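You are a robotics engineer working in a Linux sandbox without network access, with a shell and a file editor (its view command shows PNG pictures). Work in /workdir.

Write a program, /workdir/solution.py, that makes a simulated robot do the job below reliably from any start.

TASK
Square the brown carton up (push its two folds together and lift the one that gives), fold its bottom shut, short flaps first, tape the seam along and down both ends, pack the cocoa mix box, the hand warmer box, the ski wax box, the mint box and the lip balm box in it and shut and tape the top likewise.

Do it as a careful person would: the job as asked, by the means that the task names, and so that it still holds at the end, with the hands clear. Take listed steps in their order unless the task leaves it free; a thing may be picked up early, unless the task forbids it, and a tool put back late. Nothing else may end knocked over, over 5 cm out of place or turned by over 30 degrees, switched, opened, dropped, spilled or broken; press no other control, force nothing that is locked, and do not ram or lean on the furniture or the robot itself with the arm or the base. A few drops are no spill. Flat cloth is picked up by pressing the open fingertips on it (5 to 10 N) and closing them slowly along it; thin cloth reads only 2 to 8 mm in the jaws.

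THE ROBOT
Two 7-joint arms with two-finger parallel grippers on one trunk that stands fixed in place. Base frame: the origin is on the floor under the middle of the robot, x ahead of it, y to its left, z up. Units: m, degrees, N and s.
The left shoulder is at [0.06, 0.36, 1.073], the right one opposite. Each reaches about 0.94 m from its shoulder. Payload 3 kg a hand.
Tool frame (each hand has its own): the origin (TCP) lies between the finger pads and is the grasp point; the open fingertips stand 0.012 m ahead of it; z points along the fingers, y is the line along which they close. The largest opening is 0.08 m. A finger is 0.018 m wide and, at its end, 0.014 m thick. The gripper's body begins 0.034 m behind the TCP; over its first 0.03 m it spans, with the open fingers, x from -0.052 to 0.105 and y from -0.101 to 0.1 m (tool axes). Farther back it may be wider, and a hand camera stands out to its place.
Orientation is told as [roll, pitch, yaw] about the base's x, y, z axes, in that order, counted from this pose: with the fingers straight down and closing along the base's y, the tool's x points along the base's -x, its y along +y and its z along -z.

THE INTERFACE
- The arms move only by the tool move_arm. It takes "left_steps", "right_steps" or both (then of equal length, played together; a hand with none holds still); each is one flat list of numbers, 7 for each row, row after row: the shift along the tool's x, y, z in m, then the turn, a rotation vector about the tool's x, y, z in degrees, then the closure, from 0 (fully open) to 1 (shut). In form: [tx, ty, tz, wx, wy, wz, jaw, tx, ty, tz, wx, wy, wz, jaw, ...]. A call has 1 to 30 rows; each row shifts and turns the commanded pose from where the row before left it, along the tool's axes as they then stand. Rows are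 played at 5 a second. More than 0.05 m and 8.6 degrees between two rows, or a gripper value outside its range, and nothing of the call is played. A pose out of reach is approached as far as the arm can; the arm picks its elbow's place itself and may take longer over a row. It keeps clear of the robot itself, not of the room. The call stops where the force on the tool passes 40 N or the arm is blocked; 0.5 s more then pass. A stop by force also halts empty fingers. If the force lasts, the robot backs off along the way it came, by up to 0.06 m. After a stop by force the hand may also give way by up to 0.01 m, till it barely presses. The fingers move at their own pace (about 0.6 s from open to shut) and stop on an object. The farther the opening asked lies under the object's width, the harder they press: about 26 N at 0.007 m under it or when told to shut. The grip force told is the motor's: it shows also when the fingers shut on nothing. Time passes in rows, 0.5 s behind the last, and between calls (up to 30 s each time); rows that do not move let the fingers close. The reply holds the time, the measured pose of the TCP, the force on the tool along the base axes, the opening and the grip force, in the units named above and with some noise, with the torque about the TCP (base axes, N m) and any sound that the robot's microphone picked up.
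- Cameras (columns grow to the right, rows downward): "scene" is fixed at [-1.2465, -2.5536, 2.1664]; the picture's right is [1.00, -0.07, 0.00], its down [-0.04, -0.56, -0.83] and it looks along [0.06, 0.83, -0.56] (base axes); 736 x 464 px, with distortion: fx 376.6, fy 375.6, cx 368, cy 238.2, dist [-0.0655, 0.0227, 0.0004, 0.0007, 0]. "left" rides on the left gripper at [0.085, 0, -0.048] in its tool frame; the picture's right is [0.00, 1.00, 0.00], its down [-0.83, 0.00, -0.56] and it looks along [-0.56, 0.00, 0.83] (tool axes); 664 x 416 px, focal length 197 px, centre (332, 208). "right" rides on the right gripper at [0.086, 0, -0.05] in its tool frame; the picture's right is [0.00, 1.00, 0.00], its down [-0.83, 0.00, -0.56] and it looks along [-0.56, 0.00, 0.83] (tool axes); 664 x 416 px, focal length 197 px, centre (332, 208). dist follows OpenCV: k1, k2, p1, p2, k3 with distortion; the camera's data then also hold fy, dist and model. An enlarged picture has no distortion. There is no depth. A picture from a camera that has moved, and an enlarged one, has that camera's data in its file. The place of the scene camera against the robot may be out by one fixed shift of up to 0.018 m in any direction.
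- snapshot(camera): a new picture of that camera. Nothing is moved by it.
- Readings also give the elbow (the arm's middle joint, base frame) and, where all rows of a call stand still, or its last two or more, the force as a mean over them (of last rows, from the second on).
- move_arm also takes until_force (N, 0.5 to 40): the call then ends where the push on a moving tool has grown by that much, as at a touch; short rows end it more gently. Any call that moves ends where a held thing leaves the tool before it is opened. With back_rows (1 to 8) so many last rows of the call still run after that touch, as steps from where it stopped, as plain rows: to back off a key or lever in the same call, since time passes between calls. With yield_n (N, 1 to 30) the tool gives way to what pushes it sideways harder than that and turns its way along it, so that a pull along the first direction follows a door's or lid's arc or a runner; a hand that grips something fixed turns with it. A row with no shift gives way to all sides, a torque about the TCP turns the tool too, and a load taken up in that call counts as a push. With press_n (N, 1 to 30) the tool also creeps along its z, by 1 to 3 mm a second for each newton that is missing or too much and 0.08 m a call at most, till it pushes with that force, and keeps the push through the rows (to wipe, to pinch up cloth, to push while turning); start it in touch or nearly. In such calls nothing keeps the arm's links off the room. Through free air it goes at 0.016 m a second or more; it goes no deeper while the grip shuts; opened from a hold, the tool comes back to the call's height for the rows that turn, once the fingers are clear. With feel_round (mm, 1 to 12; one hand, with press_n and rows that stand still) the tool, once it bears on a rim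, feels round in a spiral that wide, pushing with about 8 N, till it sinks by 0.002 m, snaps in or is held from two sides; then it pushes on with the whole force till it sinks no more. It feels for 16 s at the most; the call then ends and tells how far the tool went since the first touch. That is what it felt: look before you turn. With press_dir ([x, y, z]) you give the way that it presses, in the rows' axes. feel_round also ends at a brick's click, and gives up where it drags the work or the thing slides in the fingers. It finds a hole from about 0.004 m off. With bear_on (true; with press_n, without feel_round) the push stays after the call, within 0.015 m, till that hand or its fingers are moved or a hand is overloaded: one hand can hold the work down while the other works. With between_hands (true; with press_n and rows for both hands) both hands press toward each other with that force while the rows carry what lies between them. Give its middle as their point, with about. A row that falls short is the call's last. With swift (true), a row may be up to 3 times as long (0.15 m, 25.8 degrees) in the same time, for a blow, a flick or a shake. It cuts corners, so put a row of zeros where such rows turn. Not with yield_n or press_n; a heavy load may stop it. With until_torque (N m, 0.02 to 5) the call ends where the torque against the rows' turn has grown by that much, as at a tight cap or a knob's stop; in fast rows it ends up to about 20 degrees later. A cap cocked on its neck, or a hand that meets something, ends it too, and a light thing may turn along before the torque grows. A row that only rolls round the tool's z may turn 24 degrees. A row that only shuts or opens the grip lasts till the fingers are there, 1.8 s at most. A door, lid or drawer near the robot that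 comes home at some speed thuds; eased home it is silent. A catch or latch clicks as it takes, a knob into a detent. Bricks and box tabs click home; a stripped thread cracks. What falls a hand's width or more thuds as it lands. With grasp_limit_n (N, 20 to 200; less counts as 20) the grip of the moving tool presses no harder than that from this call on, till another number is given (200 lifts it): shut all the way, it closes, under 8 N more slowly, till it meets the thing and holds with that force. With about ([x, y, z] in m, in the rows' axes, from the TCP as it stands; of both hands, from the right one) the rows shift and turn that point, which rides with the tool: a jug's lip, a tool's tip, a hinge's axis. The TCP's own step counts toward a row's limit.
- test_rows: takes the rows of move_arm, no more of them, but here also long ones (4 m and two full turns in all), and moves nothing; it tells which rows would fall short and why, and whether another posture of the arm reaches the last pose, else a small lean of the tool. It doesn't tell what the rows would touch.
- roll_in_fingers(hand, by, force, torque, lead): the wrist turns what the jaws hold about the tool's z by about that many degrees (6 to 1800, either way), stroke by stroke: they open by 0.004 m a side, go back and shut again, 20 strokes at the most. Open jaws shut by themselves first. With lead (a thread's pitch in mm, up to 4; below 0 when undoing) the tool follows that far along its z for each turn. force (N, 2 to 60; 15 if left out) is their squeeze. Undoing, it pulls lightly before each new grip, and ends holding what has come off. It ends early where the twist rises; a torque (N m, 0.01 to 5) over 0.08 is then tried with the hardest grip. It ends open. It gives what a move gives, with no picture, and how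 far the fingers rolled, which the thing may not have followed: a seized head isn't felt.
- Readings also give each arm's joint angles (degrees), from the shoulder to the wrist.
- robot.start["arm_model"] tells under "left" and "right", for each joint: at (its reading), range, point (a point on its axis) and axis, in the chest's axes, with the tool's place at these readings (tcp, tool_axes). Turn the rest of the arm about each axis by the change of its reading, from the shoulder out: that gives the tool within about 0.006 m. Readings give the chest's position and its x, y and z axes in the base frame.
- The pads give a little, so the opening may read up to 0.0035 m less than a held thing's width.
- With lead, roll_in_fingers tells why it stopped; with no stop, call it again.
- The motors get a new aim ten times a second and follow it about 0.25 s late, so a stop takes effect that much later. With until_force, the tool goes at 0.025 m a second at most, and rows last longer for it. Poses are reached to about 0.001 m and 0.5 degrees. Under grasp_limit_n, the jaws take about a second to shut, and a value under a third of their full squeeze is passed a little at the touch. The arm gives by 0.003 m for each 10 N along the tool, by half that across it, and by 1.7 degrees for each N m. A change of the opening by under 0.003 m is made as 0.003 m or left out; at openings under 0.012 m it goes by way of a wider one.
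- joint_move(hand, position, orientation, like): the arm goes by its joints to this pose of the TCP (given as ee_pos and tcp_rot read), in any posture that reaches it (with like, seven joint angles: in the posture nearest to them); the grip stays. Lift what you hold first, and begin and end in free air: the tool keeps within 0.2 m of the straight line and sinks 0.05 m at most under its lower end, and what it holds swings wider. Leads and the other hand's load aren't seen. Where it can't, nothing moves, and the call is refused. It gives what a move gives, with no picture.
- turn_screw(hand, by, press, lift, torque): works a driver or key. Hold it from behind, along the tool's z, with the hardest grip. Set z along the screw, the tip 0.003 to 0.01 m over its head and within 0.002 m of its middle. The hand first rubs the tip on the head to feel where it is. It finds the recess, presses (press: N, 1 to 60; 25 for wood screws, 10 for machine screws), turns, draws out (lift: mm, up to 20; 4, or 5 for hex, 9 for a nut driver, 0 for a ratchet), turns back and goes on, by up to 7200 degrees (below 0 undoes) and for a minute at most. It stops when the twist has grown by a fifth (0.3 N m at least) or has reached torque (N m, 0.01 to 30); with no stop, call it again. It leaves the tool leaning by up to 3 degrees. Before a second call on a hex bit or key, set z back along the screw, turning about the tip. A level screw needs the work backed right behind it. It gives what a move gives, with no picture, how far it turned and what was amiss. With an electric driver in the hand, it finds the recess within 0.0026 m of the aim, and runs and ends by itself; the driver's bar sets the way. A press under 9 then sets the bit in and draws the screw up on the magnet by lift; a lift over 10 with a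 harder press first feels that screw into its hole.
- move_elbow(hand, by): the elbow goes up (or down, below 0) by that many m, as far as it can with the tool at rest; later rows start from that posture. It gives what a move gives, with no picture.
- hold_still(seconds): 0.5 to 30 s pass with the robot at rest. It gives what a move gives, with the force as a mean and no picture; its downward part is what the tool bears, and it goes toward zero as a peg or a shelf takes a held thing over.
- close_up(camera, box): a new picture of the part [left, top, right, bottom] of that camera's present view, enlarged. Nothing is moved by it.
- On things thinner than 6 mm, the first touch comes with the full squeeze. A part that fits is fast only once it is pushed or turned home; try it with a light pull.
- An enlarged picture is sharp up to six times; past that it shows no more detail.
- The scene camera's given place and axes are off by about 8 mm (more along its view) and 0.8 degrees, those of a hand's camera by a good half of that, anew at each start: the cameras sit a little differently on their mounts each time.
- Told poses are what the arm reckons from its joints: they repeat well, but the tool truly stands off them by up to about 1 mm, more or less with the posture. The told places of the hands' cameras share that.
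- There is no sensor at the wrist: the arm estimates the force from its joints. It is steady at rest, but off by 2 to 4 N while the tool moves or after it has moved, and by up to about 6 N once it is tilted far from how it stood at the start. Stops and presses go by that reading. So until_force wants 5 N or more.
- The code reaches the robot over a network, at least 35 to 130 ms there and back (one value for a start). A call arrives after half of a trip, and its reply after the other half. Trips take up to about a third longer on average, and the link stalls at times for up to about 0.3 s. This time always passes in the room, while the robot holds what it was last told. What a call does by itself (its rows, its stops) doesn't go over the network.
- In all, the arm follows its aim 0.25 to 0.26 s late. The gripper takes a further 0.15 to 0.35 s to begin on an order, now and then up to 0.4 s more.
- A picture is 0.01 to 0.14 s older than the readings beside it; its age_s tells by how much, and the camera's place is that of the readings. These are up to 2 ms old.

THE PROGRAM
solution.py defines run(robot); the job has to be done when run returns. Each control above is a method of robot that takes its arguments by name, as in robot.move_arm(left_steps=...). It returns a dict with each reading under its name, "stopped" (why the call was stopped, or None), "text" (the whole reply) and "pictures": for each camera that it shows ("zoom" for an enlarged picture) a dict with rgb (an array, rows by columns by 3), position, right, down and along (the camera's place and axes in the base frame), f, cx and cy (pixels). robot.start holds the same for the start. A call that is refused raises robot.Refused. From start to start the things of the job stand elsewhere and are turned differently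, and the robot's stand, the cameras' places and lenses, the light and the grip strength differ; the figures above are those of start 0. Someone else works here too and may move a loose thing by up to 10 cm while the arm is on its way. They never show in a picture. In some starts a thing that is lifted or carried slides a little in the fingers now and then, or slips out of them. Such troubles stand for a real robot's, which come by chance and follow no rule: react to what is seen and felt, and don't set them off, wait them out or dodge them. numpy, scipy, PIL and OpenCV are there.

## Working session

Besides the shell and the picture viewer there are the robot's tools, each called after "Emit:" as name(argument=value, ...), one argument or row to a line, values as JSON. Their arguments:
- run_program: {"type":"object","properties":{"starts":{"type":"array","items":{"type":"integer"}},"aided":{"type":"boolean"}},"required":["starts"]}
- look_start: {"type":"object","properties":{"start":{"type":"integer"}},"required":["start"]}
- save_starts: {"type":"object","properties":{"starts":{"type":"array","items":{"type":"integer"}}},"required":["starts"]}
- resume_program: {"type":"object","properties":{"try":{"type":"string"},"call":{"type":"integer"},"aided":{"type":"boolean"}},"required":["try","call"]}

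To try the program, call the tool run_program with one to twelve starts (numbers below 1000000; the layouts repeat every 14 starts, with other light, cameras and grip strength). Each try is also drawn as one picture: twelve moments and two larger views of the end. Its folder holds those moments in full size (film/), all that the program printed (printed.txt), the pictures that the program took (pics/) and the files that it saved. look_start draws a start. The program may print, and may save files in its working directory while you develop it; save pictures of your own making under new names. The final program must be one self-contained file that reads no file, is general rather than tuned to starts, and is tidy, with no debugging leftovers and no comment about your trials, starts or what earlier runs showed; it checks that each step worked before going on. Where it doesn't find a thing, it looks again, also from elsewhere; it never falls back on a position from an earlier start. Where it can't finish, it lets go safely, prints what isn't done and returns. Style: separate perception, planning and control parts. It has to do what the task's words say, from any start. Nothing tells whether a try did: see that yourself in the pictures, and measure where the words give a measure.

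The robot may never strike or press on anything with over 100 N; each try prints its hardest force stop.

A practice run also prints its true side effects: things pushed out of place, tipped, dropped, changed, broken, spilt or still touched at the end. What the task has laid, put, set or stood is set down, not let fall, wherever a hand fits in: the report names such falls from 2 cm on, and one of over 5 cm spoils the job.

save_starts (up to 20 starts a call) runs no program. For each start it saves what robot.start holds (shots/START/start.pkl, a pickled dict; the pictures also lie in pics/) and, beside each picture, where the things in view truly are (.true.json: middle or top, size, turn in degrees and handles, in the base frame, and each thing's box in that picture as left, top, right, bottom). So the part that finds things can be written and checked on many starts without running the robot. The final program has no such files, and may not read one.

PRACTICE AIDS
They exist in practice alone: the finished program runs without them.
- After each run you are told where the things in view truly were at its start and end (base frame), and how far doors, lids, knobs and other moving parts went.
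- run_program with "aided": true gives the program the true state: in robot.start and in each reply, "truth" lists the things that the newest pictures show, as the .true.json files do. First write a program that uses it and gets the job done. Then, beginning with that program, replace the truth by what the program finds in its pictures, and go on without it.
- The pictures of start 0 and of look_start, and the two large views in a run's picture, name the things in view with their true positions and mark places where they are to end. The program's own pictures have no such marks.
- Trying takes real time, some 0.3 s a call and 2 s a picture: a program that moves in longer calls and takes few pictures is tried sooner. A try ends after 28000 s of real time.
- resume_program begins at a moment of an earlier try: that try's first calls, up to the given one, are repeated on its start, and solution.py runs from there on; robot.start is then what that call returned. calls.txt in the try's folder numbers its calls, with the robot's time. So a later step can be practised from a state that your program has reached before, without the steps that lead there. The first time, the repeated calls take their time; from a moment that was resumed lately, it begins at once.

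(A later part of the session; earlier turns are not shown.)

```bash
cd /workdir; cat src/6_job.py
```

```text
# ======================================================================================
# The job
# ======================================================================================

TRIES = 4


class Job:
    """The steps of the work. Each looks first, acts, and checks what came of it."""

    def __init__(self, robot):
        self.arms, self.eyes = Arms(robot), Eyes(robot)
        self.scene = None
        self.held = None  # a hand, and the thing that it holds with its pose in the tool frame
        self.held_gap = None
        self.gun_home = None  # where the tape gun was taken from, until it is back
        self.upset = False  # by a trouble that has not been cleared up yet

    def steps(self):
        def shutting(end):
            return [(f"fold the short {end} flaps", self.fold_short),
                    (f"fold the long {end} flaps", self.fold_long),
                    (f"tape the {end}", self.tape)]

        return [("find the things", self.survey),
                ("make room for the carton", self.make_room),
                ("square the carton up", self.square),
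                ("stand the carton bottom up", self.turn_over),
                ("spread the long bottom flaps", self.spread),
                *shutting("bottom"),
                ("tip the carton on its end", self.turn_over),
                ("stand the carton upright", self.turn_over),
                ("make room for packing", self.make_room),
                ("spread the long top flaps", self.spread),
                *[(f"pack the {name}", lambda name=name: self.pack(name)) for name in GOODS],
                *shutting("top")]

    # ---- Getting about ----

    def travel(self, goals):
        for hand in goals:
            self.arms.resync(hand)
        load = self.held[1] if self.held and self.held[0] in goals else None
        twists = {hand: self.arms.twist(hand) for hand in goals}
        self.arms.move(transit(self.scene, self.arms.aim, twists, goals, load), 0.036, 8)

    def park(self, *hands):
        goals = {hand: parked(hand, self.scene.table) for hand in hands}
        if any(self.arms.aim[hand].apart(goal)[0] > 0.01 for hand, goal in goals.items()):
            self.travel(goals)

    def approach(self, plan, update):
        """Brings hands to the start of a plan, and looks from there. Plans anew for as long
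        as that shows the work to lie elsewhere. Gives the rest of the paths."""
        paths = plan()
        for _ in range(5):
            self.travel({hand: path[0] for hand, path in paths.items()})
            update(self.eyes.look(*paths))
            paths = plan()
            if all(np.less(self.arms.aim[hand].apart(path[0]), (0.015, 8)).all()
                   for hand, path in paths.items()):
                self.arms.move(part(paths, 0, 1))
                return part(paths, 1)
        raise Trouble("the work does not stay where it is seen")

    def approach_carton(self, plan):
        def update(views):
            if not is_there(self.scene.carton, views):
                self.see_carton()

        return self.approach(lambda: plan(self.scene.carton), update)

    # ---- Holding ----

    def take_hold(self, hand, thing, width):
        """With the jaws shut on a thing: checks their gap, and lifts it."""
        self.held, self.held_gap = (hand, thing), width
        if not self.is_holding():
            self.let_go(min(width + 2 * PICK_PLAY, FULL_GAP), 0.06)
            raise Trouble(f"the {thing.name} is not in the fingers")
        self.arms.move({hand: [self.arms.aim[hand] + 0.05 * Z]}, 0.012)

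    def is_holding(self):
        self.arms.wait(0.5)
        return abs(self.arms.pose(self.held[0]).gap - self.held_gap) < 0.006

    def let_go(self, gap, rise):
        hand = self.held[0]
        self.arms.grip(hand, gap)
        self.held = None
        self.arms.move({hand: [self.arms.aim[hand] + rise * Z]}, 0.015)

    # ---- Looking ----

    def survey(self):
        """Finds the things, the table's height and the true places of the hands' cameras."""
        arms = self.arms
        height = max(SHOULDER[2], *(arms.pose(hand).p[2] for hand in SIDE))
        arms.move({hand: [arms.aim[hand] + (height - arms.aim[hand].p[2]) * Z,
                          Pose((0.6, WORK_PLACE[1] + 0.24 * side, SHOULDER[2]), tool(), FULL_GAP)]
                   for hand, side in SIDE.items()}, 0.036, 8)
        views = self.eyes.look(*SIDE)
        self.scene = find_things(views)
        for yaw in (-25, 50, 120):
            self.travel({hand: self.scene.carton.pose @ Pose(
                (0, 0.16 * side, 0.26), tool(-side * yaw, 10), FULL_GAP) for hand, side in SIDE.items()})
            views += self.eyes.look(*SIDE)
        self.scene = find_things(views, self.feel_table())

    def feel_table(self):
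        """The table's height, by a light touch at a free spot near the carton."""
        scene = self.scene
        spots = [Pose((x, y, scene.table + TIP), tool(), 0.0)
                 for x in np.arange(0.58, 0.8, 0.04) for y in np.arange(-0.44, 0.37, 0.04)]
        blocks = scene.blocks()
        spot = max(spots, key=lambda pose: clearance(hand_points(pose), blocks))
        hand = hand_for(spot.p)
        self.travel({hand: spot + 0.05 * Z})
        self.arms.move({hand: [spot + 0.015 * Z]})
        if not self.arms.move({hand: [spot + -0.02 * Z]}, 0.003, until_force=6):
            raise Trouble("the table is not felt where it is seen")
        table = self.arms.pose(hand).p[2] - TIP - 0.0005
        self.arms.move({hand: [spot + 0.05 * Z]}, 0.02)
        return table

    def search(self, name, find, views=()):
        """What a finder makes of these views, or else of views from ever other places."""
        found = find(views) if views else None
        views = []
        for goals in lookouts(self.scene):
            if found:
                break
            if self.held:
                goals[self.held[0]] = goals[self.held[0]].with_gap(None)
            self.travel(goals)
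            views += self.eyes.look(*SIDE)
            found = find(views)
        if not found:
            raise Trouble(f"the {name} is not seen")
        return found

    def see_carton(self, bends=()):
        scene = self.scene
        scene.carton = self.search("carton", lambda views: find_carton(views, scene.carton, bends))
        return scene.carton

    def see_box(self, name, views):
        scene = self.scene
        box = scene.loose[name] = self.search(name, lambda views: find_box(views, name, scene), views)
        inside = Box(name, scene.carton.pose.inverse() @ box.pose)
        if scene.carton.is_open() and is_inside(inside):
            scene.packed[name] = inside
            del scene.loose[name]

    def see_gun(self, views):
        self.scene.gun = self.search("tape gun", lambda views: find_gun(views, self.scene), views)

    def see_held(self):
        """Measures how the held thing sits in the fingers. Gives the view."""
        hand, thing = self.held
        views, pose = self.eyes.look(hand), self.arms.pose(hand)
        seen = find_held(views, replace(thing, pose=pose @ thing.pose), pose)
        if seen is None:
            raise Trouble(f"the {thing.name} is not seen in the hand")
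        self.held = hand, replace(seen, pose=pose.inverse() @ seen.pose)
        return views

    # ---- Boxes on the table ----

    def make_room(self):
        """Moves the boxes that are in the way, or could not be grasped later, to better places."""
        scene = self.scene
        for _ in range(12):
            room = needed_room(scene)
            futures = {name: packing_scene(scene, name) for name in GOODS}

            def is_clear(box, margin=0.012):
                return clearance(room, box.blocks()) > margin

            def is_good(box, margin=0.012):
                return is_clear(box, margin) and grasp_to_pack(
                    futures[box.name], box, usual_grips()[box.name], margin)

            boxes = sorted(scene.loose.values(), key=lambda box: -box.pose.p[0])
            in_the_way = [box.name for box in boxes if not is_clear(box, 0.005)]
            awkward = [box.name for box in boxes if not is_good(box, 0.005)]
            if not (any(self.shift(name, is_good) for name in awkward)
                    or any(self.shift(name, is_clear) for name in in_the_way)):
                break
        if in_the_way:
            raise Trouble(f"the {in_the_way[0]} is in the way")

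    def shift(self, name, is_good):
        """Brings a box one move nearer to lying flat at a good place, if there is a way."""
        scene, box = self.scene, self.scene.loose[name]
        if toppling(scene, box):
            self.topple(name)
        elif grasp_to_move(scene, box, is_good):
            self.take_box(name, lambda box: grasp_to_move(scene, box, is_good))
            self.lay_box_down(is_good)
        elif not any(any_grasps(scene, box)) and dragging(scene, box):
            self.drag(name)
        else:
            return False
        return True

    def approach_box(self, name, plan, first_pose):
        """Brings the nearer hand over a box. Gives that hand, and the plan for the box."""
        plans = []

        def paths():
            box = self.scene.loose[name]
            plans.append((hand_for(box.pose.p), plan(box)))
            hand, result = plans[-1]
            if result is None:
                raise Trouble(f"the {name} cannot be handled where it lies")
            self.park(*(other for other in SIDE if other != hand))
            return {hand: [first_pose(result) + 0.07 * Z]}

        self.approach(paths, lambda views: self.see_box(name, views))
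        return plans[-1]

    def topple(self, name):
        hand, way = self.approach_box(name, lambda box: toppling(self.scene, box), itemgetter(0))
        self.arms.move({hand: way[:1]}, 0.01)
        self.arms.move({hand: way[1:]}, 0.005)
        self.arms.move({hand: [way[-1] + 0.1 * Z]}, 0.02)
        self.see_box(name, self.eyes.look(hand))

    def drag(self, name):
        arms = self.arms
        hand, (start, shift) = self.approach_box(name, lambda box: dragging(self.scene, box),
                                                 itemgetter(0))
        arms.move({hand: [start + 0.004 * Z]}, 0.01)
        down = dict(press_n=8, press_dir=(-Z @ start.R).tolist())
        arms.move({hand: [arms.aim[hand]] * 8 + [arms.aim[hand] + shift]}, 0.007, **down)
        arms.move({hand: [arms.aim[hand] + 0.09 * Z]}, 0.015)
        self.scene.loose[name] = Box(name, self.scene.loose[name].pose + shift)
        self.see_box(name, self.eyes.look(hand))

    def take_box(self, name, plan):
        arms = self.arms
        hand, (grasp, held) = self.approach_box(name, plan, itemgetter(0))
        arms.move({hand: [grasp]}, 0.01)
        arms.grip(hand, 0.0, grasp_limit_n=20)
        self.scene.loose[name] = Box(name, grasp @ held.pose)
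        self.take_hold(hand, held, np.abs(held.pose.R[1]) @ held.size)

    def lay_box_down(self, is_good):
        hand, box = self.held
        old = self.scene.loose[box.name].pose

        def plan():
            release = laying_down(self.scene, hand, self.held[1], old, is_good)
            if release is None:
                raise Trouble(f"there is no room for the {box.name}")
            return release

        self.travel({hand: plan().with_gap(0.0) + 0.04 * Z})
        self.see_held()
        release = plan()
        if release.apart(self.arms.aim[hand])[0] > 0.05:
            self.travel({hand: release.with_gap(0.0) + 0.04 * Z})
        self.arms.move({hand: [release.with_gap(0.0) + height * Z for height in (0.04, 0.001)]}, 0.007)
        self.scene.loose[box.name] = Box(box.name, release @ self.held[1].pose)
        self.let_go(release.gap, 0.08)
        self.see_box(box.name, self.eyes.look(hand))

    # ---- The carton ----

    def square(self):
        arms = self.arms
        paths = self.approach_carton(squaring_start)
        arms.move(part(paths, 0, 1), 0.012)
        if not arms.move({"right": paths["right"][1:]}, 0.02, until_force=8):
            raise Trouble("the carton's folds are not felt")
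        (over, back, leave), squared = squaring(self.scene.carton, arms.aim["left"],
                                                arms.pose("right"))
        arms.move(over, 0.012, 8)
        arms.wait(10)  # card keeps more of a fold that is held for a while
        arms.move(back, 0.012, 8)
        self.scene.carton = squared
        arms.move(leave, 0.012)
        if abs(self.see_carton().skew) > 20:
            raise Trouble("the carton has not stayed square")

    def turn_over(self):
        self.approach_carton(lambda carton: turning_over(carton, self.scene.table)[0][0][0])
        stages, result = turning_over(self.scene.carton, self.scene.table)
        for paths, step in stages[1:]:
            self.arms.move(paths, step)
        self.scene.carton = result
        self.see_carton()

    def spread(self):
        paths = self.approach_carton(spreading)
        self.arms.move(part(paths, 0, -1))
        self.arms.wait(10)
        self.arms.move(part(paths, -1), 0.02)
        self.scene.carton = self.scene.carton.bent(LONG_FLAPS, SPREAD)
        if self.see_carton(LONG_FLAPS).flaps[LONG_FLAPS].max() > -45:
            raise Trouble("the long flaps have not stayed spread")

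    def fold_short(self):
        paths = self.approach_carton(folding_short)
        self.arms.move(part(paths, 0, 1), 0.012)
        self.arms.move(part(paths, 1, -1), 0.006)
        self.arms.wait(12)
        self.arms.move(part(paths, -1), 0.02)
        self.scene.carton = self.scene.carton.bent(SHORT_FLAPS, 60)
        if self.see_carton(SHORT_FLAPS).flaps[SHORT_FLAPS].min() < 40:
            raise Trouble("the short flaps have not stayed folded")

    def fold_long(self):
        """The short flaps are held down until the first long flap lies on them."""
        arms = self.arms
        self.park("left")
        hold = self.approach_carton(holding_short)
        arms.move(part(hold, 0, 1))
        carton = self.scene.carton = self.scene.carton.bent(SHORT_FLAPS, 90)
        folds = {}
        for hand, number in zip(SIDE, LONG_FLAPS):
            folds.update(folding_long(carton, hand))
            self.travel({hand: folds[hand][0]})
            arms.move({hand: folds[hand][1:-1]})
            self.scene.carton = self.scene.carton.bent([number], 90)
            if hand == "left":
                arms.move(part(hold, 1), 0.02)
        arms.wait(10)
        arms.move(part(folds, -1), 0.015)
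        self.scene.carton = self.scene.carton.bent(LONG_FLAPS, 50)
        if self.see_carton(LONG_FLAPS).flaps[LONG_FLAPS].min() < 28:
            raise Trouble("the long flaps have not stayed folded")

    # ---- Taping ----

    def tape(self):
        arms = self.arms
        self.park("right")
        arms.move(self.approach_carton(holding_seam), 0.006)
        self.scene.carton = self.scene.carton.bent(LONG_FLAPS, 90)
        self.travel({"right": carton_viewpoints(self.scene.carton)["right"] + -0.06 * Y})
        carton = find_carton(self.eyes.look(*SIDE), self.scene.carton) or self.scene.carton
        self.scene.carton = carton
        self.take_gun()
        arms.move(part(holding_seam(carton), -1), 0.004)
        whole = self.lay_strip(carton)
        self.put_gun_back()
        if self.see_carton(LONG_FLAPS).flaps[LONG_FLAPS].min() < 82:
            raise Trouble("the tape does not hold the flaps")
        if not whole:
            raise Trouble("the tape has not gone on in one piece")

    def lay_strip(self, carton):
        """Rolls tape up the far wall, along the seam and down the near wall, feeling for
        each of these faces. Tells if it was heard to run in one piece up to the cut."""
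        arms, beside, forward = self.arms, holding_beside_seam(carton), carton.pose.R @ X

        def hand_at(key):
            return gun_at(carton, *key) @ self.held[1].pose.inverse()

        def guide(keys, step):
            arms.heard = ""
            arms.move({"right": [hand_at(key) for key in keys]}, step, 6)
            return arms.heard

        self.travel({"right": hand_at(GUN_READY)})
        keys = to_far_wall()
        guide(keys[:1], 0.03)
        self.see_held()
        guide(keys, 0.012)
        along = keys[-1][0] - arms.press("right", -forward, 2.5, 0.018) - 0.003
        guide([(along, -TAPE_DOWN, FAR_SLOPE), (along, 0.01 - TAPE_DOWN, FAR_SLOPE)], 0.003)
        keys = over_far_edge(along)
        sounds = [guide(keys, 0.005)]
        far_half, near_half = along_seam(keys[-1][1] - arms.press("right", -Z, 6, 0.018, 0.0015))
        sounds.append(guide(far_half, 0.006))
        arms.move(part(beside, 0, 1), 0.01)
        arms.move(part(beside, 1, 4), 0.03, 8)
        arms.move(part(beside, 4, 5), 0.005)
        sounds.append(guide(near_half, 0.007))
        along = near_half[-1][0] + arms.press("right", forward, 3.5, 0.014) + 0.001
        down, cut, away = down_near_wall(along)
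        sounds.append(guide([(along, *near_half[-1][1:]), *down], 0.005))
        guide(cut, 0.012)
        guide(away[:2], 0.012)
        guide([*away[2:], GUN_READY], 0.03)
        arms.move(part(beside, 5), 0.015)
        return all("rip" in sound and "snap" not in sound for sound in sounds)

    def take_gun(self):
        arms = self.arms

        def plan():
            grasp = gun_grasp(self.scene.gun)
            return {"right": [grasp + 0.08 * Z, grasp + 0.016 * Z, grasp + -0.008 * Z]}

        paths = self.approach(plan, self.see_gun)
        arms.move(part(paths, 0, 1), 0.012)
        arms.move(part(paths, 1), 0.001, until_force=10)
        arms.grip("right", 0.0, grasp_limit_n=200)
        self.gun_home = self.gun_home or self.scene.gun.pose
        self.take_hold("right", Gun(arms.pose("right").inverse() @ self.scene.gun.pose),
                       HANDLE.size[1])

    def put_gun_back(self):
        arms = self.arms
        self.travel({"right": self.gun_home @ self.held[1].pose.inverse() + 0.05 * Z})
        self.see_held()
        down = self.gun_home @ self.held[1].pose.inverse()
        arms.move({"right": [down + 0.015 * Z]})
        arms.move({"right": [down + -0.01 * Z]}, 0.002, until_force=8)
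        self.scene.gun = Gun(self.gun_home)
        self.let_go(0.048, 0.08)
        self.see_gun(self.eyes.look("right"))
        if np.greater(self.scene.gun.pose.apart(self.gun_home), (0.025, 12)).any():
            raise Trouble("the tape gun does not lie where it belongs")
        self.gun_home = None

    # ---- Packing ----

    def pack(self, name):
        arms, scene = self.arms, self.scene
        if name in scene.packed:
            return
        slot, grips = slot_and_grips(scene.packed, name)
        for _ in range(4):
            if grasp_to_pack(scene, scene.loose[name], grips):
                break
            self.shift(name, lambda box: grasp_to_pack(scene, box, grips, 0.012))
        self.take_box(name, lambda box: grasp_to_pack(scene, box, grips))
        hand, box = self.held

        def plan():
            release = setting_down(scene.packed, slot, self.held[1])[0]
            if release is None:
                raise Trouble(f"the {name} cannot be lowered into the carton as it is held")
            release = scene.carton.pose @ release.with_gap(0.0)
            return {hand: [release + 0.14 * Z, release + 0.03 * Z, release]}

        def update(views):
            self.see_held()
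            if not is_there(scene.carton, views):
                self.see_carton()

        paths = self.approach(plan, update)
        arms.move(part(paths, 0, 1), 0.012)
        arms.move(part(paths, 1), 0.004)
        scene.loose[name] = Box(name, scene.carton.pose @ slot + box.size[2] / 2 * Z)
        self.let_go(box.size[1] + RELEASE_PLAY, 0.13)
        self.see_box(name, self.eyes.look(hand))
        if name not in scene.packed:
            raise Trouble(f"the {name} does not lie well in the carton")

    # ---- After a trouble ----

    def recover(self):
        """Draws the hands off, puts down what they hold, and finds everything anew."""
        arms, scene = self.arms, self.scene
        if self.held and not self.is_holding():
            self.held = None
        for hand in ("right", "left"):  # tape that is still on the gun must not lift the carton
            arms.resync(hand)
            rise = scene.table + 0.26 - hand_points(arms.pose(hand))[:, 2].min()
            if rise > 0:
                arms.move({hand: [arms.aim[hand] + 0.02 * Z]}, 0.005)
                arms.move({hand: [arms.aim[hand] + min(rise, 0.2) * Z]}, 0.02)
        if self.held and isinstance(self.held[1], Gun):
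            self.put_gun_back()
        elif self.held:
            self.lay_box_down(lambda box: True)
        self.see_carton(LONG_FLAPS + SHORT_FLAPS)
        views = self.eyes.look(*SIDE)
        self.see_gun(views)
        for name in list(scene.loose):
            self.see_box(name, views)

    def attempt(self, what, step):
        """Tells if a step was done, in at most a few tries."""
        for _ in range(TRIES):
            try:
                if self.upset:
                    self.recover()
                    self.upset = False
                step()
                return True
            except Trouble as trouble:
                print(f"Trying to {what}: {trouble}.")
                self.upset = self.scene is not None
        return False


def run(robot):
    job = Job(robot)
    steps = job.steps()
    for index, (what, step) in enumerate(steps):
        if not job.attempt(what, step):
            job.attempt("let go", lambda: None)
            print("Not done: " + "; ".join(what for what, _ in steps[index:]) + ".")
            return
    job.attempt("take the hands away", lambda: job.park(*SIDE))
```

```bash
cd /workdir; cat dev/overlay_log.py dev/overlay_truth.py dev/overlay_exp.py dev/resume.py dev/dv.py dev/last.sh dev/overlay_zoom.py dev/kin.py
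```

```text
# ---------------- development overlay: logging ----------------
import builtins, json, pickle, os, time, traceback
from scipy.optimize import least_squares
def log(*a):
    with open('log.txt','a') as f: builtins.print(*a,file=f)
DEV=dict(truth=[],n=0,job=None,call=0,shots=[],t=0)
def fmt(v,k=1000): return str(np.round(np.asarray(v,float)*k).astype(int).tolist()).replace(', ',',')
def brief():
    s={t['name'].replace('brown carton ','').replace(' flap','').replace(' bottom','B').replace(' top','T').replace('ack','').replace('ront','').replace('eft','').replace('ight',''):round(t['now']) for t in DEV['truth'] if 'now' in t and abs(t['now'])>2 and abs(t['now']-90)>1.5 and t['name'] not in('brown carton right wall','brown carton back wall')}
    t=TT('brown carton')
    return ' '.join(f'{k}{v}' for k,v in sorted(s.items()))+(f" {fmt(t['centre'])}{t['yaw']:.0f}/{t['tilt']}" if t else '')
def TT(name): return next((t for t in DEV['truth'] if t['name']==name),None)
class Spy:
    def __init__(s,robot): s._r=robot; s.start=robot.start; s.Refused=robot.Refused; DEV['truth']=robot.start.get('truth') or []
    def __getattr__(s,name):
        f=getattr(s._r,name)
        def call(**kw):
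            r=f(**kw); DEV['call']+=1; DEV['t']=r.get('time',DEV['t'])
            if name=='snapshot':
                DEV['shots'].append(dict(call=DEV['call'],hand=kw['camera'],truth=r.get('truth'),pic={k:v for k,v in r['pictures'][kw['camera']].items() if k!='rgb'},reading={k:v for k,v in DEV['job'].arms.reading.items() if k not in('truth','pictures','arm_model','text')}))
                r['pictures'][kw['camera']]['call']=DEV['call']
                cv2.imwrite(f"s{DEV['call']:03d}.png",np.asarray(r['pictures'][kw['camera']]['rgb'])[:,:,::-1])
                if 'truth' in r:
                    fresh={t['name']:t for t in (DEV['truth'] if DEV.get('lastsnap')==DEV['call']-1 else [])}; fresh.update({t['name']:t for t in r['truth']}); DEV['truth']=list(fresh.values()); DEV['lastsnap']=DEV['call']
            else:
                if 'truth' in r: DEV['truth']=r['truth']
                hs=[h for h in SIDE if h+'_steps' in kw]
                who=[x.name for x in traceback.extract_stack()[-5:-1] if x.name not in('move','note','<lambda>','call','wrapped','run')]
                extra=[l for l in r['text'].split('\n') if l.strip() and not l.startswith(('left_','right_','chest','time')) and 'joints allow' not in l]
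                log(f"  {DEV['call']} t{r.get('time')} {'>'.join(who[-2:])}",' '.join(f"{h[0]}{fmt(r[h+'_ee_pos'])}F{fmt(r[h+'_force'],1)}w{r[h+'_grip_width']*1000:.0f}"+(' q'+fmt(r[h+'_joint angles'],1) if DEV.get('q') else '') for h in hs),brief(),*[e[:150] for e in extra])
            return r
        return call
def plain(x):
    if isinstance(x,Pose): return ('Pose',x.p,x.R,x.gap)
    if isinstance(x,Box): return ('Box',x.name,plain(x.pose))
    if isinstance(x,Gun): return ('Gun',plain(x.pose))
    if isinstance(x,Carton): return ('Carton',plain(x.pose),x.stance,x.skew,x.flaps)
    if isinstance(x,Scene): return ('Scene',x.table,plain(x.carton),plain(x.gun),plain(x.loose),plain(x.packed))
    if isinstance(x,dict): return ('View',x['call']) if 'rgb' in x else {k:plain(v) for k,v in x.items()}
    if hasattr(x,'rgb'): return ('View',x.call)
    if isinstance(x,(list,tuple)): return [plain(v) for v in x]
    return x
DEV['cases']=[]
def show(x):
    if isinstance(x,Carton): return f"{x.stance}{fmt(x.pose.p)} yaw{x.pose.yaw:.1f} skew{x.skew:.1f} {fmt(x.flaps,1)}"
    if isinstance(x,(Box,Gun)): return f"{x.name}{fmt(x.pose.p)} yaw{x.pose.yaw:.1f} tilt{np.degrees(np.arccos(min(1,abs(x.pose.R[2,2])))):.0f}"
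    if isinstance(x,Scene): return f"table {x.table:.4f} "+'; '.join(show(t) for t in (x.carton,x.gun,*x.loose.values()))
    return str(x)
_Job_init=Job.__init__
def _init(s,robot): _Job_init(s,robot); DEV['job']=s
Job.__init__=_init
_steps=Job.steps
def _logged_steps(s):
    def wrap(what,f):
        def wrapped():
            log(f"== {what} (call {DEV['call']}, t {DEV['t']})")
            DEV.setdefault('states',{})[DEV['call']]=(what,plain(s.scene),plain(s.gun_home),plain(getattr(s.eyes,'mounts',None)))
            try: f()
            except Trouble as t: log('TROUBLE',what,t); raise
        return wrapped
    return [(w,wrap(w,f)) for w,f in _steps(s)]
Job.steps=_logged_steps
_recover=Job.recover
def _logged_recover(s):
    log(f"== recover (call {DEV['call']})")
    try: _recover(s)
    except Trouble as t: log('TROUBLE recover',t); raise
Job.recover=_logged_recover
_run=run
def run(robot):
    t0=time.time()
    try: _run(Spy(robot))
    except Exception: log(traceback.format_exc()); raise
    finally:
        pickle.dump({k:DEV.get(k) for k in ('shots','cases','states')},open('dev.pkl','wb')); log(f"END call {DEV['call']} t {DEV['t']} real {time.time()-t0:.0f} cpu {time.process_time():.0f}")


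# ---------------- development overlay: sight from the truth ----------------
def true_box(name,guess=None,truth=None):
    t=next((t for t in (truth or DEV['truth']) if t['name']==name),None)
    if t is None: return None
    yaw=t['yaw'] if guess is None else nearest(t['yaw'],guess.pose.yaw,180)
    if t['tilt']>3: log('   tilted',t)
    if t['tilt']>170 or t['tilt']<10: return Box(name,level(*t['centre'],yaw))
    return Box(name,level(*t['centre'],yaw)@Pose(R=turn(t['tilt']*(X if t['centre'][2]-0.74<0.031 else Y))))
def true_gun(truth=None):
    t=next((t for t in (truth or DEV['truth']) if t['name']=='red tape gun'),None)
    if t is not None and t['tilt']>3: log('   tilted',t)
    return t and Gun(level(*t['centre'],t['yaw'])@Pose((0.1415,-0.0505,0)))
def true_carton(guess,truth=None):
    truth=truth or DEV['truth']
    ts=[t for t in truth if t['name'].startswith('brown carton') and 'centre' in t]
    if len(ts)<3: return None
    P=np.array([t['centre'] for t in ts]); best=None
    def make(x): return Carton(guess.pose@level(x[0],x[1],0,x[2]*300),guess.stance,guess.skew+(x[3]*300 if guess.stance!='flat' else 0),guess.flaps+x[4:]*1000*(guess.stance!='flat'))
    def cen(c): return np.array([b.pose.p for b in c.blocks()])
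    C0=cen(guess); wall=np.array([not t['name'].endswith('flap') for t in ts]); 
    for sh in [np.zeros(3)]+[P[wall][0]-c for c in C0[:4] if wall.any()]:
        x=np.zeros(12); x[:2]=(sh@guess.pose.R)[:2]
        for it in range(2):
            D=np.linalg.norm(P[:,None]-cen(make(x))[None],axis=2); D[wall,4:]+=1; D[~wall,:4]+=1; idx=D.argmin(1)
            r=least_squares(lambda x:np.r_[(cen(make(x))[idx]-P).ravel(),x[3:]*0.02],x,max_nfev=6); x=r.x
        if best is None or r.cost<best[0]: best=(r.cost,x)
        if best[0]<1e-6*len(ts)*3: break
    rms=np.sqrt(2*best[0]/len(ts))
    if rms>0.003: log(f'   true carton rms {rms:.4f}')
    return make(best[1]) if rms<0.01 else None
def true_held(guess):
    t=TT('red tape gun' if isinstance(guess,Gun) else guess.name)
    if t is None: return guess
    if isinstance(guess,Gun):
        h,c=np.array(t['handles'][0]),np.array(t['centre']); h0,c0=np.array([-0.235,0.033,0]),np.array([-0.1415,0.0505,0]); G=guess.pose.R
        ax=np.cross(unit(G@(c0-h0)),unit(c-h)); n=G[:,1]; G=turn(np.degrees(ax@n)*n)@G
        return Gun(Pose((h+c)/2-G@(h0+c0)/2,G))
    R=guess.pose.R; now=np.degrees(np.arcsin(R[2,0])); want=t['tilt']*(1 if now>-1 else -1)
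    return Box(guess.name,Pose(t['centre'],R@turn((now-want)*Y) if abs(now-want)>1.5 else R))
def recorded(kind,f):
    def g(views,*a):
        out=f(views,*a); DEV['cases'].append((kind,plain(views),plain(a),plain(out),DEV['truth']))
        extra=''
        if kind=='held': d=a[0].pose.inverse()@out.pose; extra=f' moved{fmt(d.p)} {fmt(turn_vector(d.R),1)}'
        elif kind in('box','gun','packed','carton') and out is not None and a[0].pose.apart(out.pose)[0]>0.006: extra=' MOVED %.3f %.0f'%a[0].pose.apart(out.pose)
        log(f'   see {kind}:',show(out),extra); return out
    return g
def _things(views,table=0.74):
    T={t['name']:t for s in DEV['shots'] for t in s['truth']}; T=list(T.values()); t=next(t for t in T if t['name']=='brown carton inside')
    f=level(*t['top'][:2],table,t['yaw']+90)@Pose((0.0445,-0.075,0)); c=true_carton(Carton(f,'flat',FLAT_SKEW),T)
    log('   leaflet',[(t['centre'],t['size'],t['yaw']) for t in T if t['name']=='leaflet'])
    return Scene(table,c,true_gun(T),{n:true_box(n,None,T) for n in GOODS})
def _there(views,c):
    t=true_carton(c); return t is None or (t.pose.apart(c.pose)[0]<0.005 and t.pose.apart(c.pose)[1]<3)
find_things=recorded('things',_things)
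find_carton=recorded('carton',lambda v,g,bends=():true_carton(g))
_is=recorded('there',_there); is_there=lambda c,v:_is(v,c)
_fb=recorded('box',lambda v,g,s:true_box(g.name,g)); find_box=lambda v,n,s:_fb(v,s.loose[n],s)
_fg=recorded('gun',lambda v,g,s:true_gun()); find_gun=lambda v,s:_fg(v,s.gun,s)
find_held=recorded('held',lambda v,g,p:true_held(g))


def exp_strip(self,carton):
    arms=self.arms; forward=carton.pose.R@X
    def hand_at(key,yaw=0):
        g=gun_at(carton,*key); return Pose(g.p,turn(yaw*Z)@g.R)@self.held[1].pose.inverse()
    def probe(key,yaw,d,n):
        start=hand_at(key,yaw); arms.move({'right':[start]},0.012); arms.move({'right':[start]*3}); f0=arms.force('right'); out=[]
        for k in range(2,n):
            arms.heard=''; arms.move({'right':[start+0.0015*k*d]*4}); p=arms.pose('right'); F=-(arms.force('right')-f0)@d
            out.append(f"{k*1.5:.1f}:F{F:.1f} w{p.gap*1000:.1f} {arms.heard[7:]}")
            if F>3.3 or arms.heard: break
        at=arms.aim['right']; heard=arms.heard
        for k in (1,2):
            arms.heard=''; arms.move({'right':[at+0.006*k*Z]*2},0.003);  out.append(f"roll F{-(arms.force('right')-f0)@d:.1f} w{arms.pose('right').gap*1000:.1f} {arms.heard[7:]}"); heard+=arms.heard
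        log('PROBE',key,yaw,' | '.join(out)); arms.move({'right':[start]},0.005); return heard
    self.travel({'right':hand_at(GUN_READY)})
    arms.move({'right':[hand_at(to_far_wall()[0])]},0.03); self.see_held()
    arms.move({'right':[hand_at(k) for k in to_far_wall()]},0.012)
    log('PROBE skew',carton.skew)
    for slope,yaw in ((103,0),(103,2.3),(103,-2.3),(103,-4.6),(115,0),(115,-2.3),(115,-4.6)):
        if probe((SEAM_END+ROLLER_RADIUS+0.006,-0.05,slope),yaw,-forward,12): break
    raise SystemExit
Job.lay_strip=exp_strip
# resume.py RUN_NUMBER CALL : appends an overlay that restores the job's state as it was at that call
import sys,glob,pickle,base64
a=sys.argv[1].split("_"); d=glob.glob(f"/workdir/runs/{int(a[0]):03d}_"+("start"+a[1] if len(a)>1 else "*")+"/")[0]; D=pickle.load(open(d+"dev.pkl","rb"))
if len(sys.argv)<3: print({k:v[0] for k,v in D['states'].items()}); sys.exit()
c=int(sys.argv[2]); blob=base64.b64encode(pickle.dumps(D['states'][c])).decode()
open('/workdir/solution.py','a').write(f'''

import base64
def unplain(x):
    if isinstance(x,tuple) and x and isinstance(x[0],str):
        k=x[0]
        if k=='Pose': return Pose(*x[1:])
        if k in('Box','Gun','Carton','Scene'): return globals()[k](*[unplain(v) for v in x[1:]])
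    if isinstance(x,dict): return {{k:unplain(v) for k,v in x.items()}}
    if isinstance(x,list): return [unplain(v) for v in x]
    return x
_all_steps=Job.steps
def _resumed(s):
    what,scene,home,mounts=pickle.loads(base64.b64decode("{blob}"))
    s.scene,s.gun_home=unplain(scene),unplain(home); DEV['call']={c}
    if mounts is not None: s.eyes.mounts=unplain(mounts)
    steps=_all_steps(s); return steps[[w for w,_ in steps].index(what):]
Job.steps=_resumed
''')
print(d,c,D['states'][c][0])
import sys,glob,pickle,cv2,numpy as np
sys.path.insert(0,'/workdir')
np.set_printoptions(suppress=True,precision=4,linewidth=200)
def rundir(n):
    a=str(n).split('_'); return glob.glob(f'/workdir/runs/{int(a[0]):03d}_'+('start'+a[1] if len(a)>1 else '*')+'/')[0]
_c={}
def dev(n):
    if n not in _c: _c[n]=pickle.load(open(rundir(n)+'dev.pkl','rb'))
    return _c[n]
def shot(n,call):
    s=next(s for s in dev(n)['shots'] if s['call']==call); p=dict(s['pic']); p['rgb']=cv2.imread(rundir(n)+f's{call:03d}.png')[:,:,::-1].copy()
    for k in ('position','right','down','along'): p[k]=np.array(p[k])
    return p,s
#!/bin/bash
# newest run folder
ls -d /workdir/runs/*/ | sort -V | tail -${1:-1} | head -1


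def zoom(job,cam,point,size,name):
    r=job.arms.robot._r; p=r.snapshot(camera=cam)['pictures'][cam] if cam!='scene' else DEV.setdefault('scenecam',None) or r.snapshot(camera='scene')['pictures']['scene']
    if cam=='scene': DEV['scenecam']=p
    d=np.asarray(point)-p['position']; z=d@p['along']; x,y=d@p['right']/z,d@p['down']/z
    if 'dist' in p and p['dist'] is not None:
        k=p['dist']; r2=x*x+y*y; g=1+k[0]*r2+k[1]*r2*r2; x*=g; y*=g
    u,v=p['cx']+p['f']*x,p['cy']+p.get('fy',p['f'])*y; w=p['f']*size/z
    q=r.close_up(camera=cam,box=[u-w,v-w*.63,u+w,v+w*.63])['pictures']['zoom']
    cv2.imwrite(name+'.png',np.asarray(q['rgb'])[:,:,::-1]); pickle.dump(q,open(name+'.pkl','wb'))
import pickle,numpy as np,sys
sys.path.insert(0,'/workdir/dev')
from base0 import *
import builtins; print=builtins.print
np.set_printoptions(suppress=True,precision=3,linewidth=200)
M=pickle.load(open('/workdir/shots/0/start.pkl','rb'))['arm_model']; CH=np.array([0,0,1.073])
def rodr(a,t):
    K=np.array([[0,-a[2],a[1]],[a[2],0,-a[0]],[-a[1],a[0],0]]); return np.eye(3)+np.sin(t)*K+(1-np.cos(t))*K@K
class Arm:
    def __init__(s,h):
        m=M[h]; s.at=np.array(m['at']); s.rng=np.array(m['range']); s.pt=np.array(m['point'])+CH
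        s.ax=np.array([unit(a) for a in m['axis']]); s.tcp=np.array(m['tcp'])+CH; s.R=Rot.from_matrix(np.array(m['tool_axes']).T).as_matrix()
    def fk(s,q):
        R=np.eye(3); t=np.zeros(3); P=[];A=[]
        for i in range(7):
            P.append(R@s.pt[i]+t); A.append(R@s.ax[i])
            Q=rodr(s.ax[i],np.radians(q[i]-s.at[i])); t=t+R@(s.pt[i]-Q@s.pt[i]); R=R@Q
        return R@s.tcp+t,R@s.R,np.array(P),np.array(A)
    def ik(s,p,R,q,it=60):
        q=np.array(q,float); mid=s.rng.mean(1); half=(s.rng[:,1]-s.rng[:,0])/2
        for k in range(it):
            pp,RR,P,A=s.fk(q); e=np.r_[p-pp,0.3*Rot.from_matrix(R@RR.T).as_rotvec()]
            J=np.vstack([np.cross(A,pp-P).T,0.3*A.T]); Ji=J.T@np.linalg.inv(J@J.T+1e-4*np.eye(6))
            x=(q-mid)/half; g=-0.1*(x**7)-0.004*np.radians(q-s.at)*np.array([1,0,3,0,1,0,0])
            d=Ji@e+(np.eye(7)-np.linalg.pinv(J)@J)@g*(k<it-8); d*=min(1,0.3/np.abs(d).max())
            q=np.clip(q+np.degrees(d),s.rng[:,0],s.rng[:,1])
        pp,RR,P,A=s.fk(q)
        return q,np.linalg.norm(p-pp)+0.3*Rot.from_matrix(R@RR.T).magnitude(),P
    def follow(s,ways,q=None,verbose=True,tags=None):
        q=s.at.copy() if q is None else q; p,R=s.fk(q)[:2]; out=[]
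        for n,(p1,R1,*_) in enumerate(ways):
            rv=Rot.from_matrix(R.T@R1).as_rotvec(); k=int(max(np.linalg.norm(p1-p)/0.05,np.linalg.norm(rv)/0.25))+1
            for i in range(1,k+1): q,e,P=s.ik(p+(p1-p)*i/k,R@Rot.from_rotvec(rv*i/k).as_matrix(),q,12 if i<k else 40)
            p,R=np.array(p1),R1; mg=np.minimum(q-s.rng[:,0],s.rng[:,1]-q)
            out.append((q.copy(),e,mg.min(),P))
            if verbose: print(tags[n] if tags else n,'tcp',p,'q',q.round(0),'err %.3f'%e,'margin %.0f j%d'%(mg.min(),mg.argmin()+1),'wrist',P[4],'elbow',P[3])
        return out
L,Rt=Arm('left'),Arm('right')
```

```bash
cd /workdir; grep -n -A14 "== tape the bottom" runs/051_start3/log.txt | cut -c1-190 | head -40; grep -n "take_gun\|see gun" runs/051_start3/log.txt | cut -c1-200 | head -8; cat dev/m.py; ls v | tr '\n' ' ' | cut -c1-1500
```

```text
106:== tape the bottom (call 111, t 258.7)
107-  112 t261.3 park>travel r[560,-400,1081]F[0,0,1]w80 bB40 fB41 l wall88 lB88 rB88 [678,11,866]165/90
108-  113 t264.5 approach>travel l[582,-42,1034]F[-1,0,3]w80 bB40 fB41 l wall88 lB88 rB88 [678,11,866]165/90
109-   see there: True 
110-  115 t265.4 approach_carton>approach l[582,-42,1034]F[-1,0,3]w80 bB40 fB41 l wall88 lB88 rB88 [678,11,866]165/90
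111-  116 t270.2 exp_tape>tape l[583,-42,934]F[-1,1,16]w54 l wall88 [678,11,866]165/90
112-  117 t272.0 tape>travel r[564,-282,1090]F[0,0,-1]w80 l wall88 [678,11,866]165/90
113-   see carton: standing[655,-62,740] yaw-15.3 skew-2.3 [90,90,91,91,-3,3,0,0] 
114-  120 t275.3 approach>travel r[708,-420,838]F[0,-1,2]w48  [678,11,866]165/90
115-   see gun: tape gun[886,-447,769] yaw2.0 tilt0 
116-  122 t276.2 take_gun>approach r[708,-420,838]F[0,-1,2]w48  [678,11,866]165/90
117-  123 t278.0 tape>take_gun r[708,-420,773]F[-1,0,1]w48  [678,11,866]165/90
118-  124 t283.4 tape>take_gun r[708,-421,757]F[0,-1,0]w48 bB87 fB87 [678,11,866]165/90 stopped in row 24 (right hand): the force on the tool changed by as much as was asked; the commanded p
119-  125 t284.6 take_gun>grip r[707,-420,756]F[-2,-1,1]w22 bB87 fB87 [678,11,866]165/90
120-  126 t285.7 is_holding>wait  bB87 fB87 [678,11,866]165/90
--
191:== tape the bottom (call 196, t 417.2)
192-  197 t418.6 park>travel r[560,-400,1080]F[-1,0,1]w80  [679,13,866]165/90
193-  198 t421.7 approach>travel l[583,-42,1034]F[-2,0,3]w80 l wall88 [679,13,866]165/90
194-   see there: True 
195-  200 t422.6 approach_carton>approach l[583,-41,1034]F[-2,0,3]w80 l wall88 [679,13,866]165/90
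196-  201 t427.4 exp_tape>tape l[584,-42,934]F[-3,0,18]w55 l wall88 [679,13,866]165/90
197-  202 t429.2 tape>travel r[565,-280,1090]F[0,-2,0]w80 l wall88 [679,13,866]165/90
198-   see carton: standing[657,-60,740] yaw-14.8 skew-2.4 [90,90,91,91,2,2,0,1] 
199-  205 t432.4 approach>travel r[705,-421,836]F[1,0,2]w48  [679,13,866]165/90
200-   see gun: tape gun[884,-448,769] yaw2.0 tilt0 
201-  207 t433.3 take_gun>approach r[705,-420,836]F[1,0,2]w48 l wall88 [679,13,866]165/90
202-  208 t435.1 tape>take_gun r[704,-420,772]F[0,-1,1]w48 l wall88 [679,13,866]165/90
203-  209 t440.2 tape>take_gun r[704,-420,756]F[-2,-2,3]w48 l wall88 [680,13,866]165/90 stopped in row 23 (right hand): the force on the tool changed by as much as was asked; the commanded p
204-  210 t441.6 take_gun>grip r[704,-420,756]F[-1,-2,4]w22 l wall88 [680,13,866]165/90
205-  211 t442.7 is_holding>wait  l wall88 [679,13,866]165/90
--
272:== tape the bottom (call 277, t 569.0)
273-  278 t570.4 park>travel r[561,-400,1080]F[1,0,0]w80  [680,13,866]165/90
274-  279 t574.2 approach>travel l[586,-41,1034]F[-2,2,3]w80 l wall88 [680,13,866]165/90
275-   see there: True 
276-  281 t575.1 approach_carton>approach l[586,-41,1034]F[-2,2,3]w80 l wall88 [680,13,866]165/90
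277-  282 t579.9 exp_tape>tape l[585,-40,934]F[-2,2,20]w55 l wall88 [680,13,866]165/90
278-  283 t581.7 tape>travel r[565,-280,1090]F[-1,-1,-1]w80 l wall88 [680,13,866]165/90
279-   see carton: standing[657,-61,740] yaw-14.7 skew-2.3 [90,90,91,91,1,2,0,-1] 
115:   see gun: tape gun[886,-447,769] yaw2.0 tilt0 
116:  122 t276.2 take_gun>approach r[708,-420,838]F[0,-1,2]w48  [678,11,866]165/90
117:  123 t278.0 tape>take_gun r[708,-420,773]F[-1,0,1]w48  [678,11,866]165/90
118:  124 t283.4 tape>take_gun r[708,-421,757]F[0,-1,0]w48 bB87 fB87 [678,11,866]165/90 stopped in row 24 (right hand): the force on the tool changed by as much as was asked; the commanded pose now li
119:  125 t284.6 take_gun>grip r[707,-420,756]F[-2,-1,1]w22 bB87 fB87 [678,11,866]165/90
121:  127 t287.3 take_gun>take_hold r[707,-420,807]F[0,0,-3]w22 bB87 fB87 [678,11,866]165/90
168:   see gun: tape gun[884,-448,769] yaw2.0 tilt0 
181:   see gun: None 
import sys,cv2,numpy as np,os
# montage: m.py out cols [scale] files...   (hand pictures are turned by 180 if name ends with @)
out=sys.argv[1]; cols=int(sys.argv[2]); sc=float(sys.argv[3]); ims=[]
for f in sys.argv[4:]:
    fl=f.endswith('@'); f=f.rstrip('@')
    im=cv2.imread(f)
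    if im is None: continue
    if fl: im=im[::-1,::-1].copy()
    im=cv2.resize(im,None,fx=sc,fy=sc,interpolation=cv2.INTER_AREA if sc<1 else cv2.INTER_CUBIC)
    cv2.putText(im,os.path.basename(f)[:-4],(3,14),0,0.5,(0,0,0),3); cv2.putText(im,os.path.basename(f)[:-4],(3,14),0,0.5,(0,255,255),1); ims.append(im)
h=max(i.shape[0] for i in ims); w=max(i.shape[1] for i in ims)
rows=(len(ims)+cols-1)//cols
M=np.zeros((rows*h,cols*w,3),np.uint8)
for k,i in enumerate(ims): M[k//cols*h:k//cols*h+i.shape[0],k%cols*w:k%cols*w+i.shape[1]]=i
cv2.imwrite(out,M); print(M.shape)
a.png b.png lay.png starts0.png starts12.png starts4.png starts8.png 
```

```bash
cd /workdir; ls runs/051_start3/s1[12]*.png | tr '\n' ' '; python3 dev/m.py v/a.png 2 1 runs/051_start3/s121.png runs/051_start3/s119.png runs/051_start3/s130.png runs/051_start3/s118.png; sed -n 121,170p runs/051_start3/log.txt | cut -c1-150
```

```text
runs/051_start3/s110.png runs/051_start3/s111.png runs/051_start3/s114.png runs/051_start3/s118.png runs/051_start3/s119.png runs/051_start3/s121.png (832, 1328, 3)
  127 t287.3 take_gun>take_hold r[707,-420,807]F[0,0,-3]w22 bB87 fB87 [678,11,866]165/90
  128 t288.4 exp_tape>tape l[582,-42,933]F[-3,2,24]w54 bT2 [678,11,866]165/90
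  129 t293.3 lay_strip>travel r[721,-328,1187]F[0,1,-5]w22 bT2 [678,11,866]165/90
  130 t295.7 lay_strip>guide r[872,-111,1165]F[1,1,-3]w22 bT2 [678,10,866]165/90
   see held: tape gun[800,-100,996] yaw159.1 tilt89  moved[3,-1,-3] [0,1,0]
  132 t299.4 lay_strip>guide r[860,-106,1030]F[2,2,-3]w22 bT2 [678,10,866]165/90
  133 t300.8 lay_strip>press r[858,-105,1030]F[2,3,-4]w22 bT2 [678,10,866]165/90
  134 t302.2 lay_strip>press r[856,-105,1030]F[1,2,-4]w22 bT2 [678,10,866]165/90
  135 t303.6 lay_strip>press r[854,-104,1030]F[1,2,-4]w22 bT2 [678,10,866]165/90
  136 t305.0 lay_strip>press r[852,-103,1030]F[1,0,-4]w22 l wall88 [678,10,866]165/90
  137 t306.4 lay_strip>press r[850,-103,1031]F[1,0,-4]w22 l wall88 [678,10,866]165/90
  138 t307.8 lay_strip>press r[849,-103,1030]F[2,-1,-4]w22 l wall88 [678,10,866]165/90
  139 t309.2 lay_strip>press r[847,-102,1030]F[4,0,-5]w22 l wall88 [678,10,866]165/90
  140 t310.7 lay_strip>guide r[844,-101,1040]F[4,0,-4]w22 bT2 [678,10,866]165/90
  141 t317.3 lay_strip>guide r[772,-82,1120]F[0,2,-8]w22 bT2 [678,10,866]165/90
  142 t318.1 lay_strip>guide r[768,-81,1122]F[0,1,-6]w22 bT2 [678,10,866]165/90
  143 t319.5 lay_strip>press r[767,-81,1120]F[0,1,-6]w22 bT2 [678,10,866]165/90
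  144 t320.9 lay_strip>press r[768,-81,1119]F[0,1,-5]w22 bT2 [678,10,866]165/90
  145 t322.3 lay_strip>press r[768,-80,1118]F[0,1,-5]w22 bT2 [678,10,866]165/90
  146 t323.7 lay_strip>press r[768,-81,1116]F[0,1,-3]w22 bT2 [678,10,866]165/90
  147 t325.1 lay_strip>press r[768,-81,1115]F[0,1,-3]w22 bT2 [678,10,866]165/90
  148 t326.5 lay_strip>press r[768,-81,1114]F[0,1,-1]w22 bT2 [678,10,866]165/90
  149 t327.9 lay_strip>press r[768,-81,1114]F[0,1,4]w22 bT2 [678,10,866]165/90 heard: rip
  150 t332.1 lay_strip>guide r[670,-54,1114]F[3,1,4]w22 bT2 [678,11,866]165/90 heard: rip, rip, rip
  151 t333.9 tape>lay_strip l[573,-39,973]F[-2,-1,2]w55 l wall88 [678,11,866]165/90
  152 t337.9 tape>lay_strip l[672,0,949]F[-2,1,0]w0 l wall88 [678,12,866]165/90
  153 t339.5 tape>lay_strip l[672,0,935]F[-6,3,15]w0 l wall88 [678,11,866]165/90
  154 t346.1 lay_strip>guide r[472,-1,1091]F[3,1,-2]w22 l wall88 [678,11,866]165/90 heard: rip, rip, rip, rip
  155 t350.3 lay_strip>guide r[392,22,1022]F[0,1,-4]w22 l wall88 [678,11,866]165/90
  156 t351.7 lay_strip>press r[394,21,1021]F[0,1,-4]w22 l wall88 [678,11,866]165/90
  157 t353.1 lay_strip>press r[395,21,1022]F[0,2,-4]w22 l wall88 [678,11,866]165/90
  158 t354.5 lay_strip>press r[397,20,1022]F[-2,2,-3]w22 l wall88 [678,11,866]165/90
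  159 t355.9 lay_strip>press r[399,20,1022]F[-3,2,-3]w22 l wall88 [679,11,866]165/90
  160 t357.3 lay_strip>press r[401,20,1021]F[-3,3,-3]w22 l wall88 [679,11,866]165/90
  161 t358.7 lay_strip>press r[402,19,1022]F[-3,3,-4]w22 l wall88 [679,11,866]165/90
  162 t360.1 lay_strip>press r[404,19,1022]F[-3,3,-4]w23 l wall88 [679,11,866]165/90
  163 t362.9 lay_strip>guide r[405,17,976]F[0,2,-4]w23 l wall88 [679,11,866]165/90
  164 t364.9 lay_strip>guide r[466,2,1029]F[-5,4,0]w23 l wall88 [679,11,866]165/90 heard: snap
  165 t368.5 lay_strip>guide r[428,11,1157]F[0,1,-4]w23 l wall88 [679,11,866]165/90
  166 t372.7 lay_strip>guide r[723,-328,1191]F[2,2,-5]w22 l wall88 [679,11,866]165/90
  167 t374.7 tape>lay_strip l[681,30,1014]F[0,-1,-2]w0 l wall88 [679,13,866]165/90
  168 t379.9 put_gun_back>travel r[702,-420,807]F[0,0,-3]w22 l wall88 [679,13,866]165/90
   see held: tape gun[884,-447,818] yaw1.9 tilt1  moved[0,0,0] [0,0,0]
  170 t381.6 tape>put_gun_back r[702,-420,772]F[-1,0,-4]w22 l wall88 [679,13,866]165/90
  171 t384.5 tape>put_gun_back r[702,-420,756]F[-1,-1,-1]w22 l wall88 [679,13,866]165/90 stopped in row 12 (right hand): the force on the tool changed
  172 t385.7 let_go>grip r[702,-420,757]F[-1,0,1]w48 l wall88 [679,13,866]165/90
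  173 t387.5 put_gun_back>let_go r[702,-420,836]F[0,-1,0]w48 l wall88 [679,13,866]165/90
   see gun: tape gun[884,-448,769] yaw2.0 tilt0 
  175 t390.9 search>travel l[607,116,1091]F[1,-1,0]w80 r[562,-222,1090]F[0,-1,0]w80 l wall88 [679,13,866]165/90
   see carton: standing[657,-60,740] yaw-14.8 skew-2.4 [90,90,91,91,2,2,0,0] [ WARN:0@0.022] global loadsave.cpp:275 findDecoder imread_('runs/051_start3/s130.png'): can't open/read file: check file path/integrity
```

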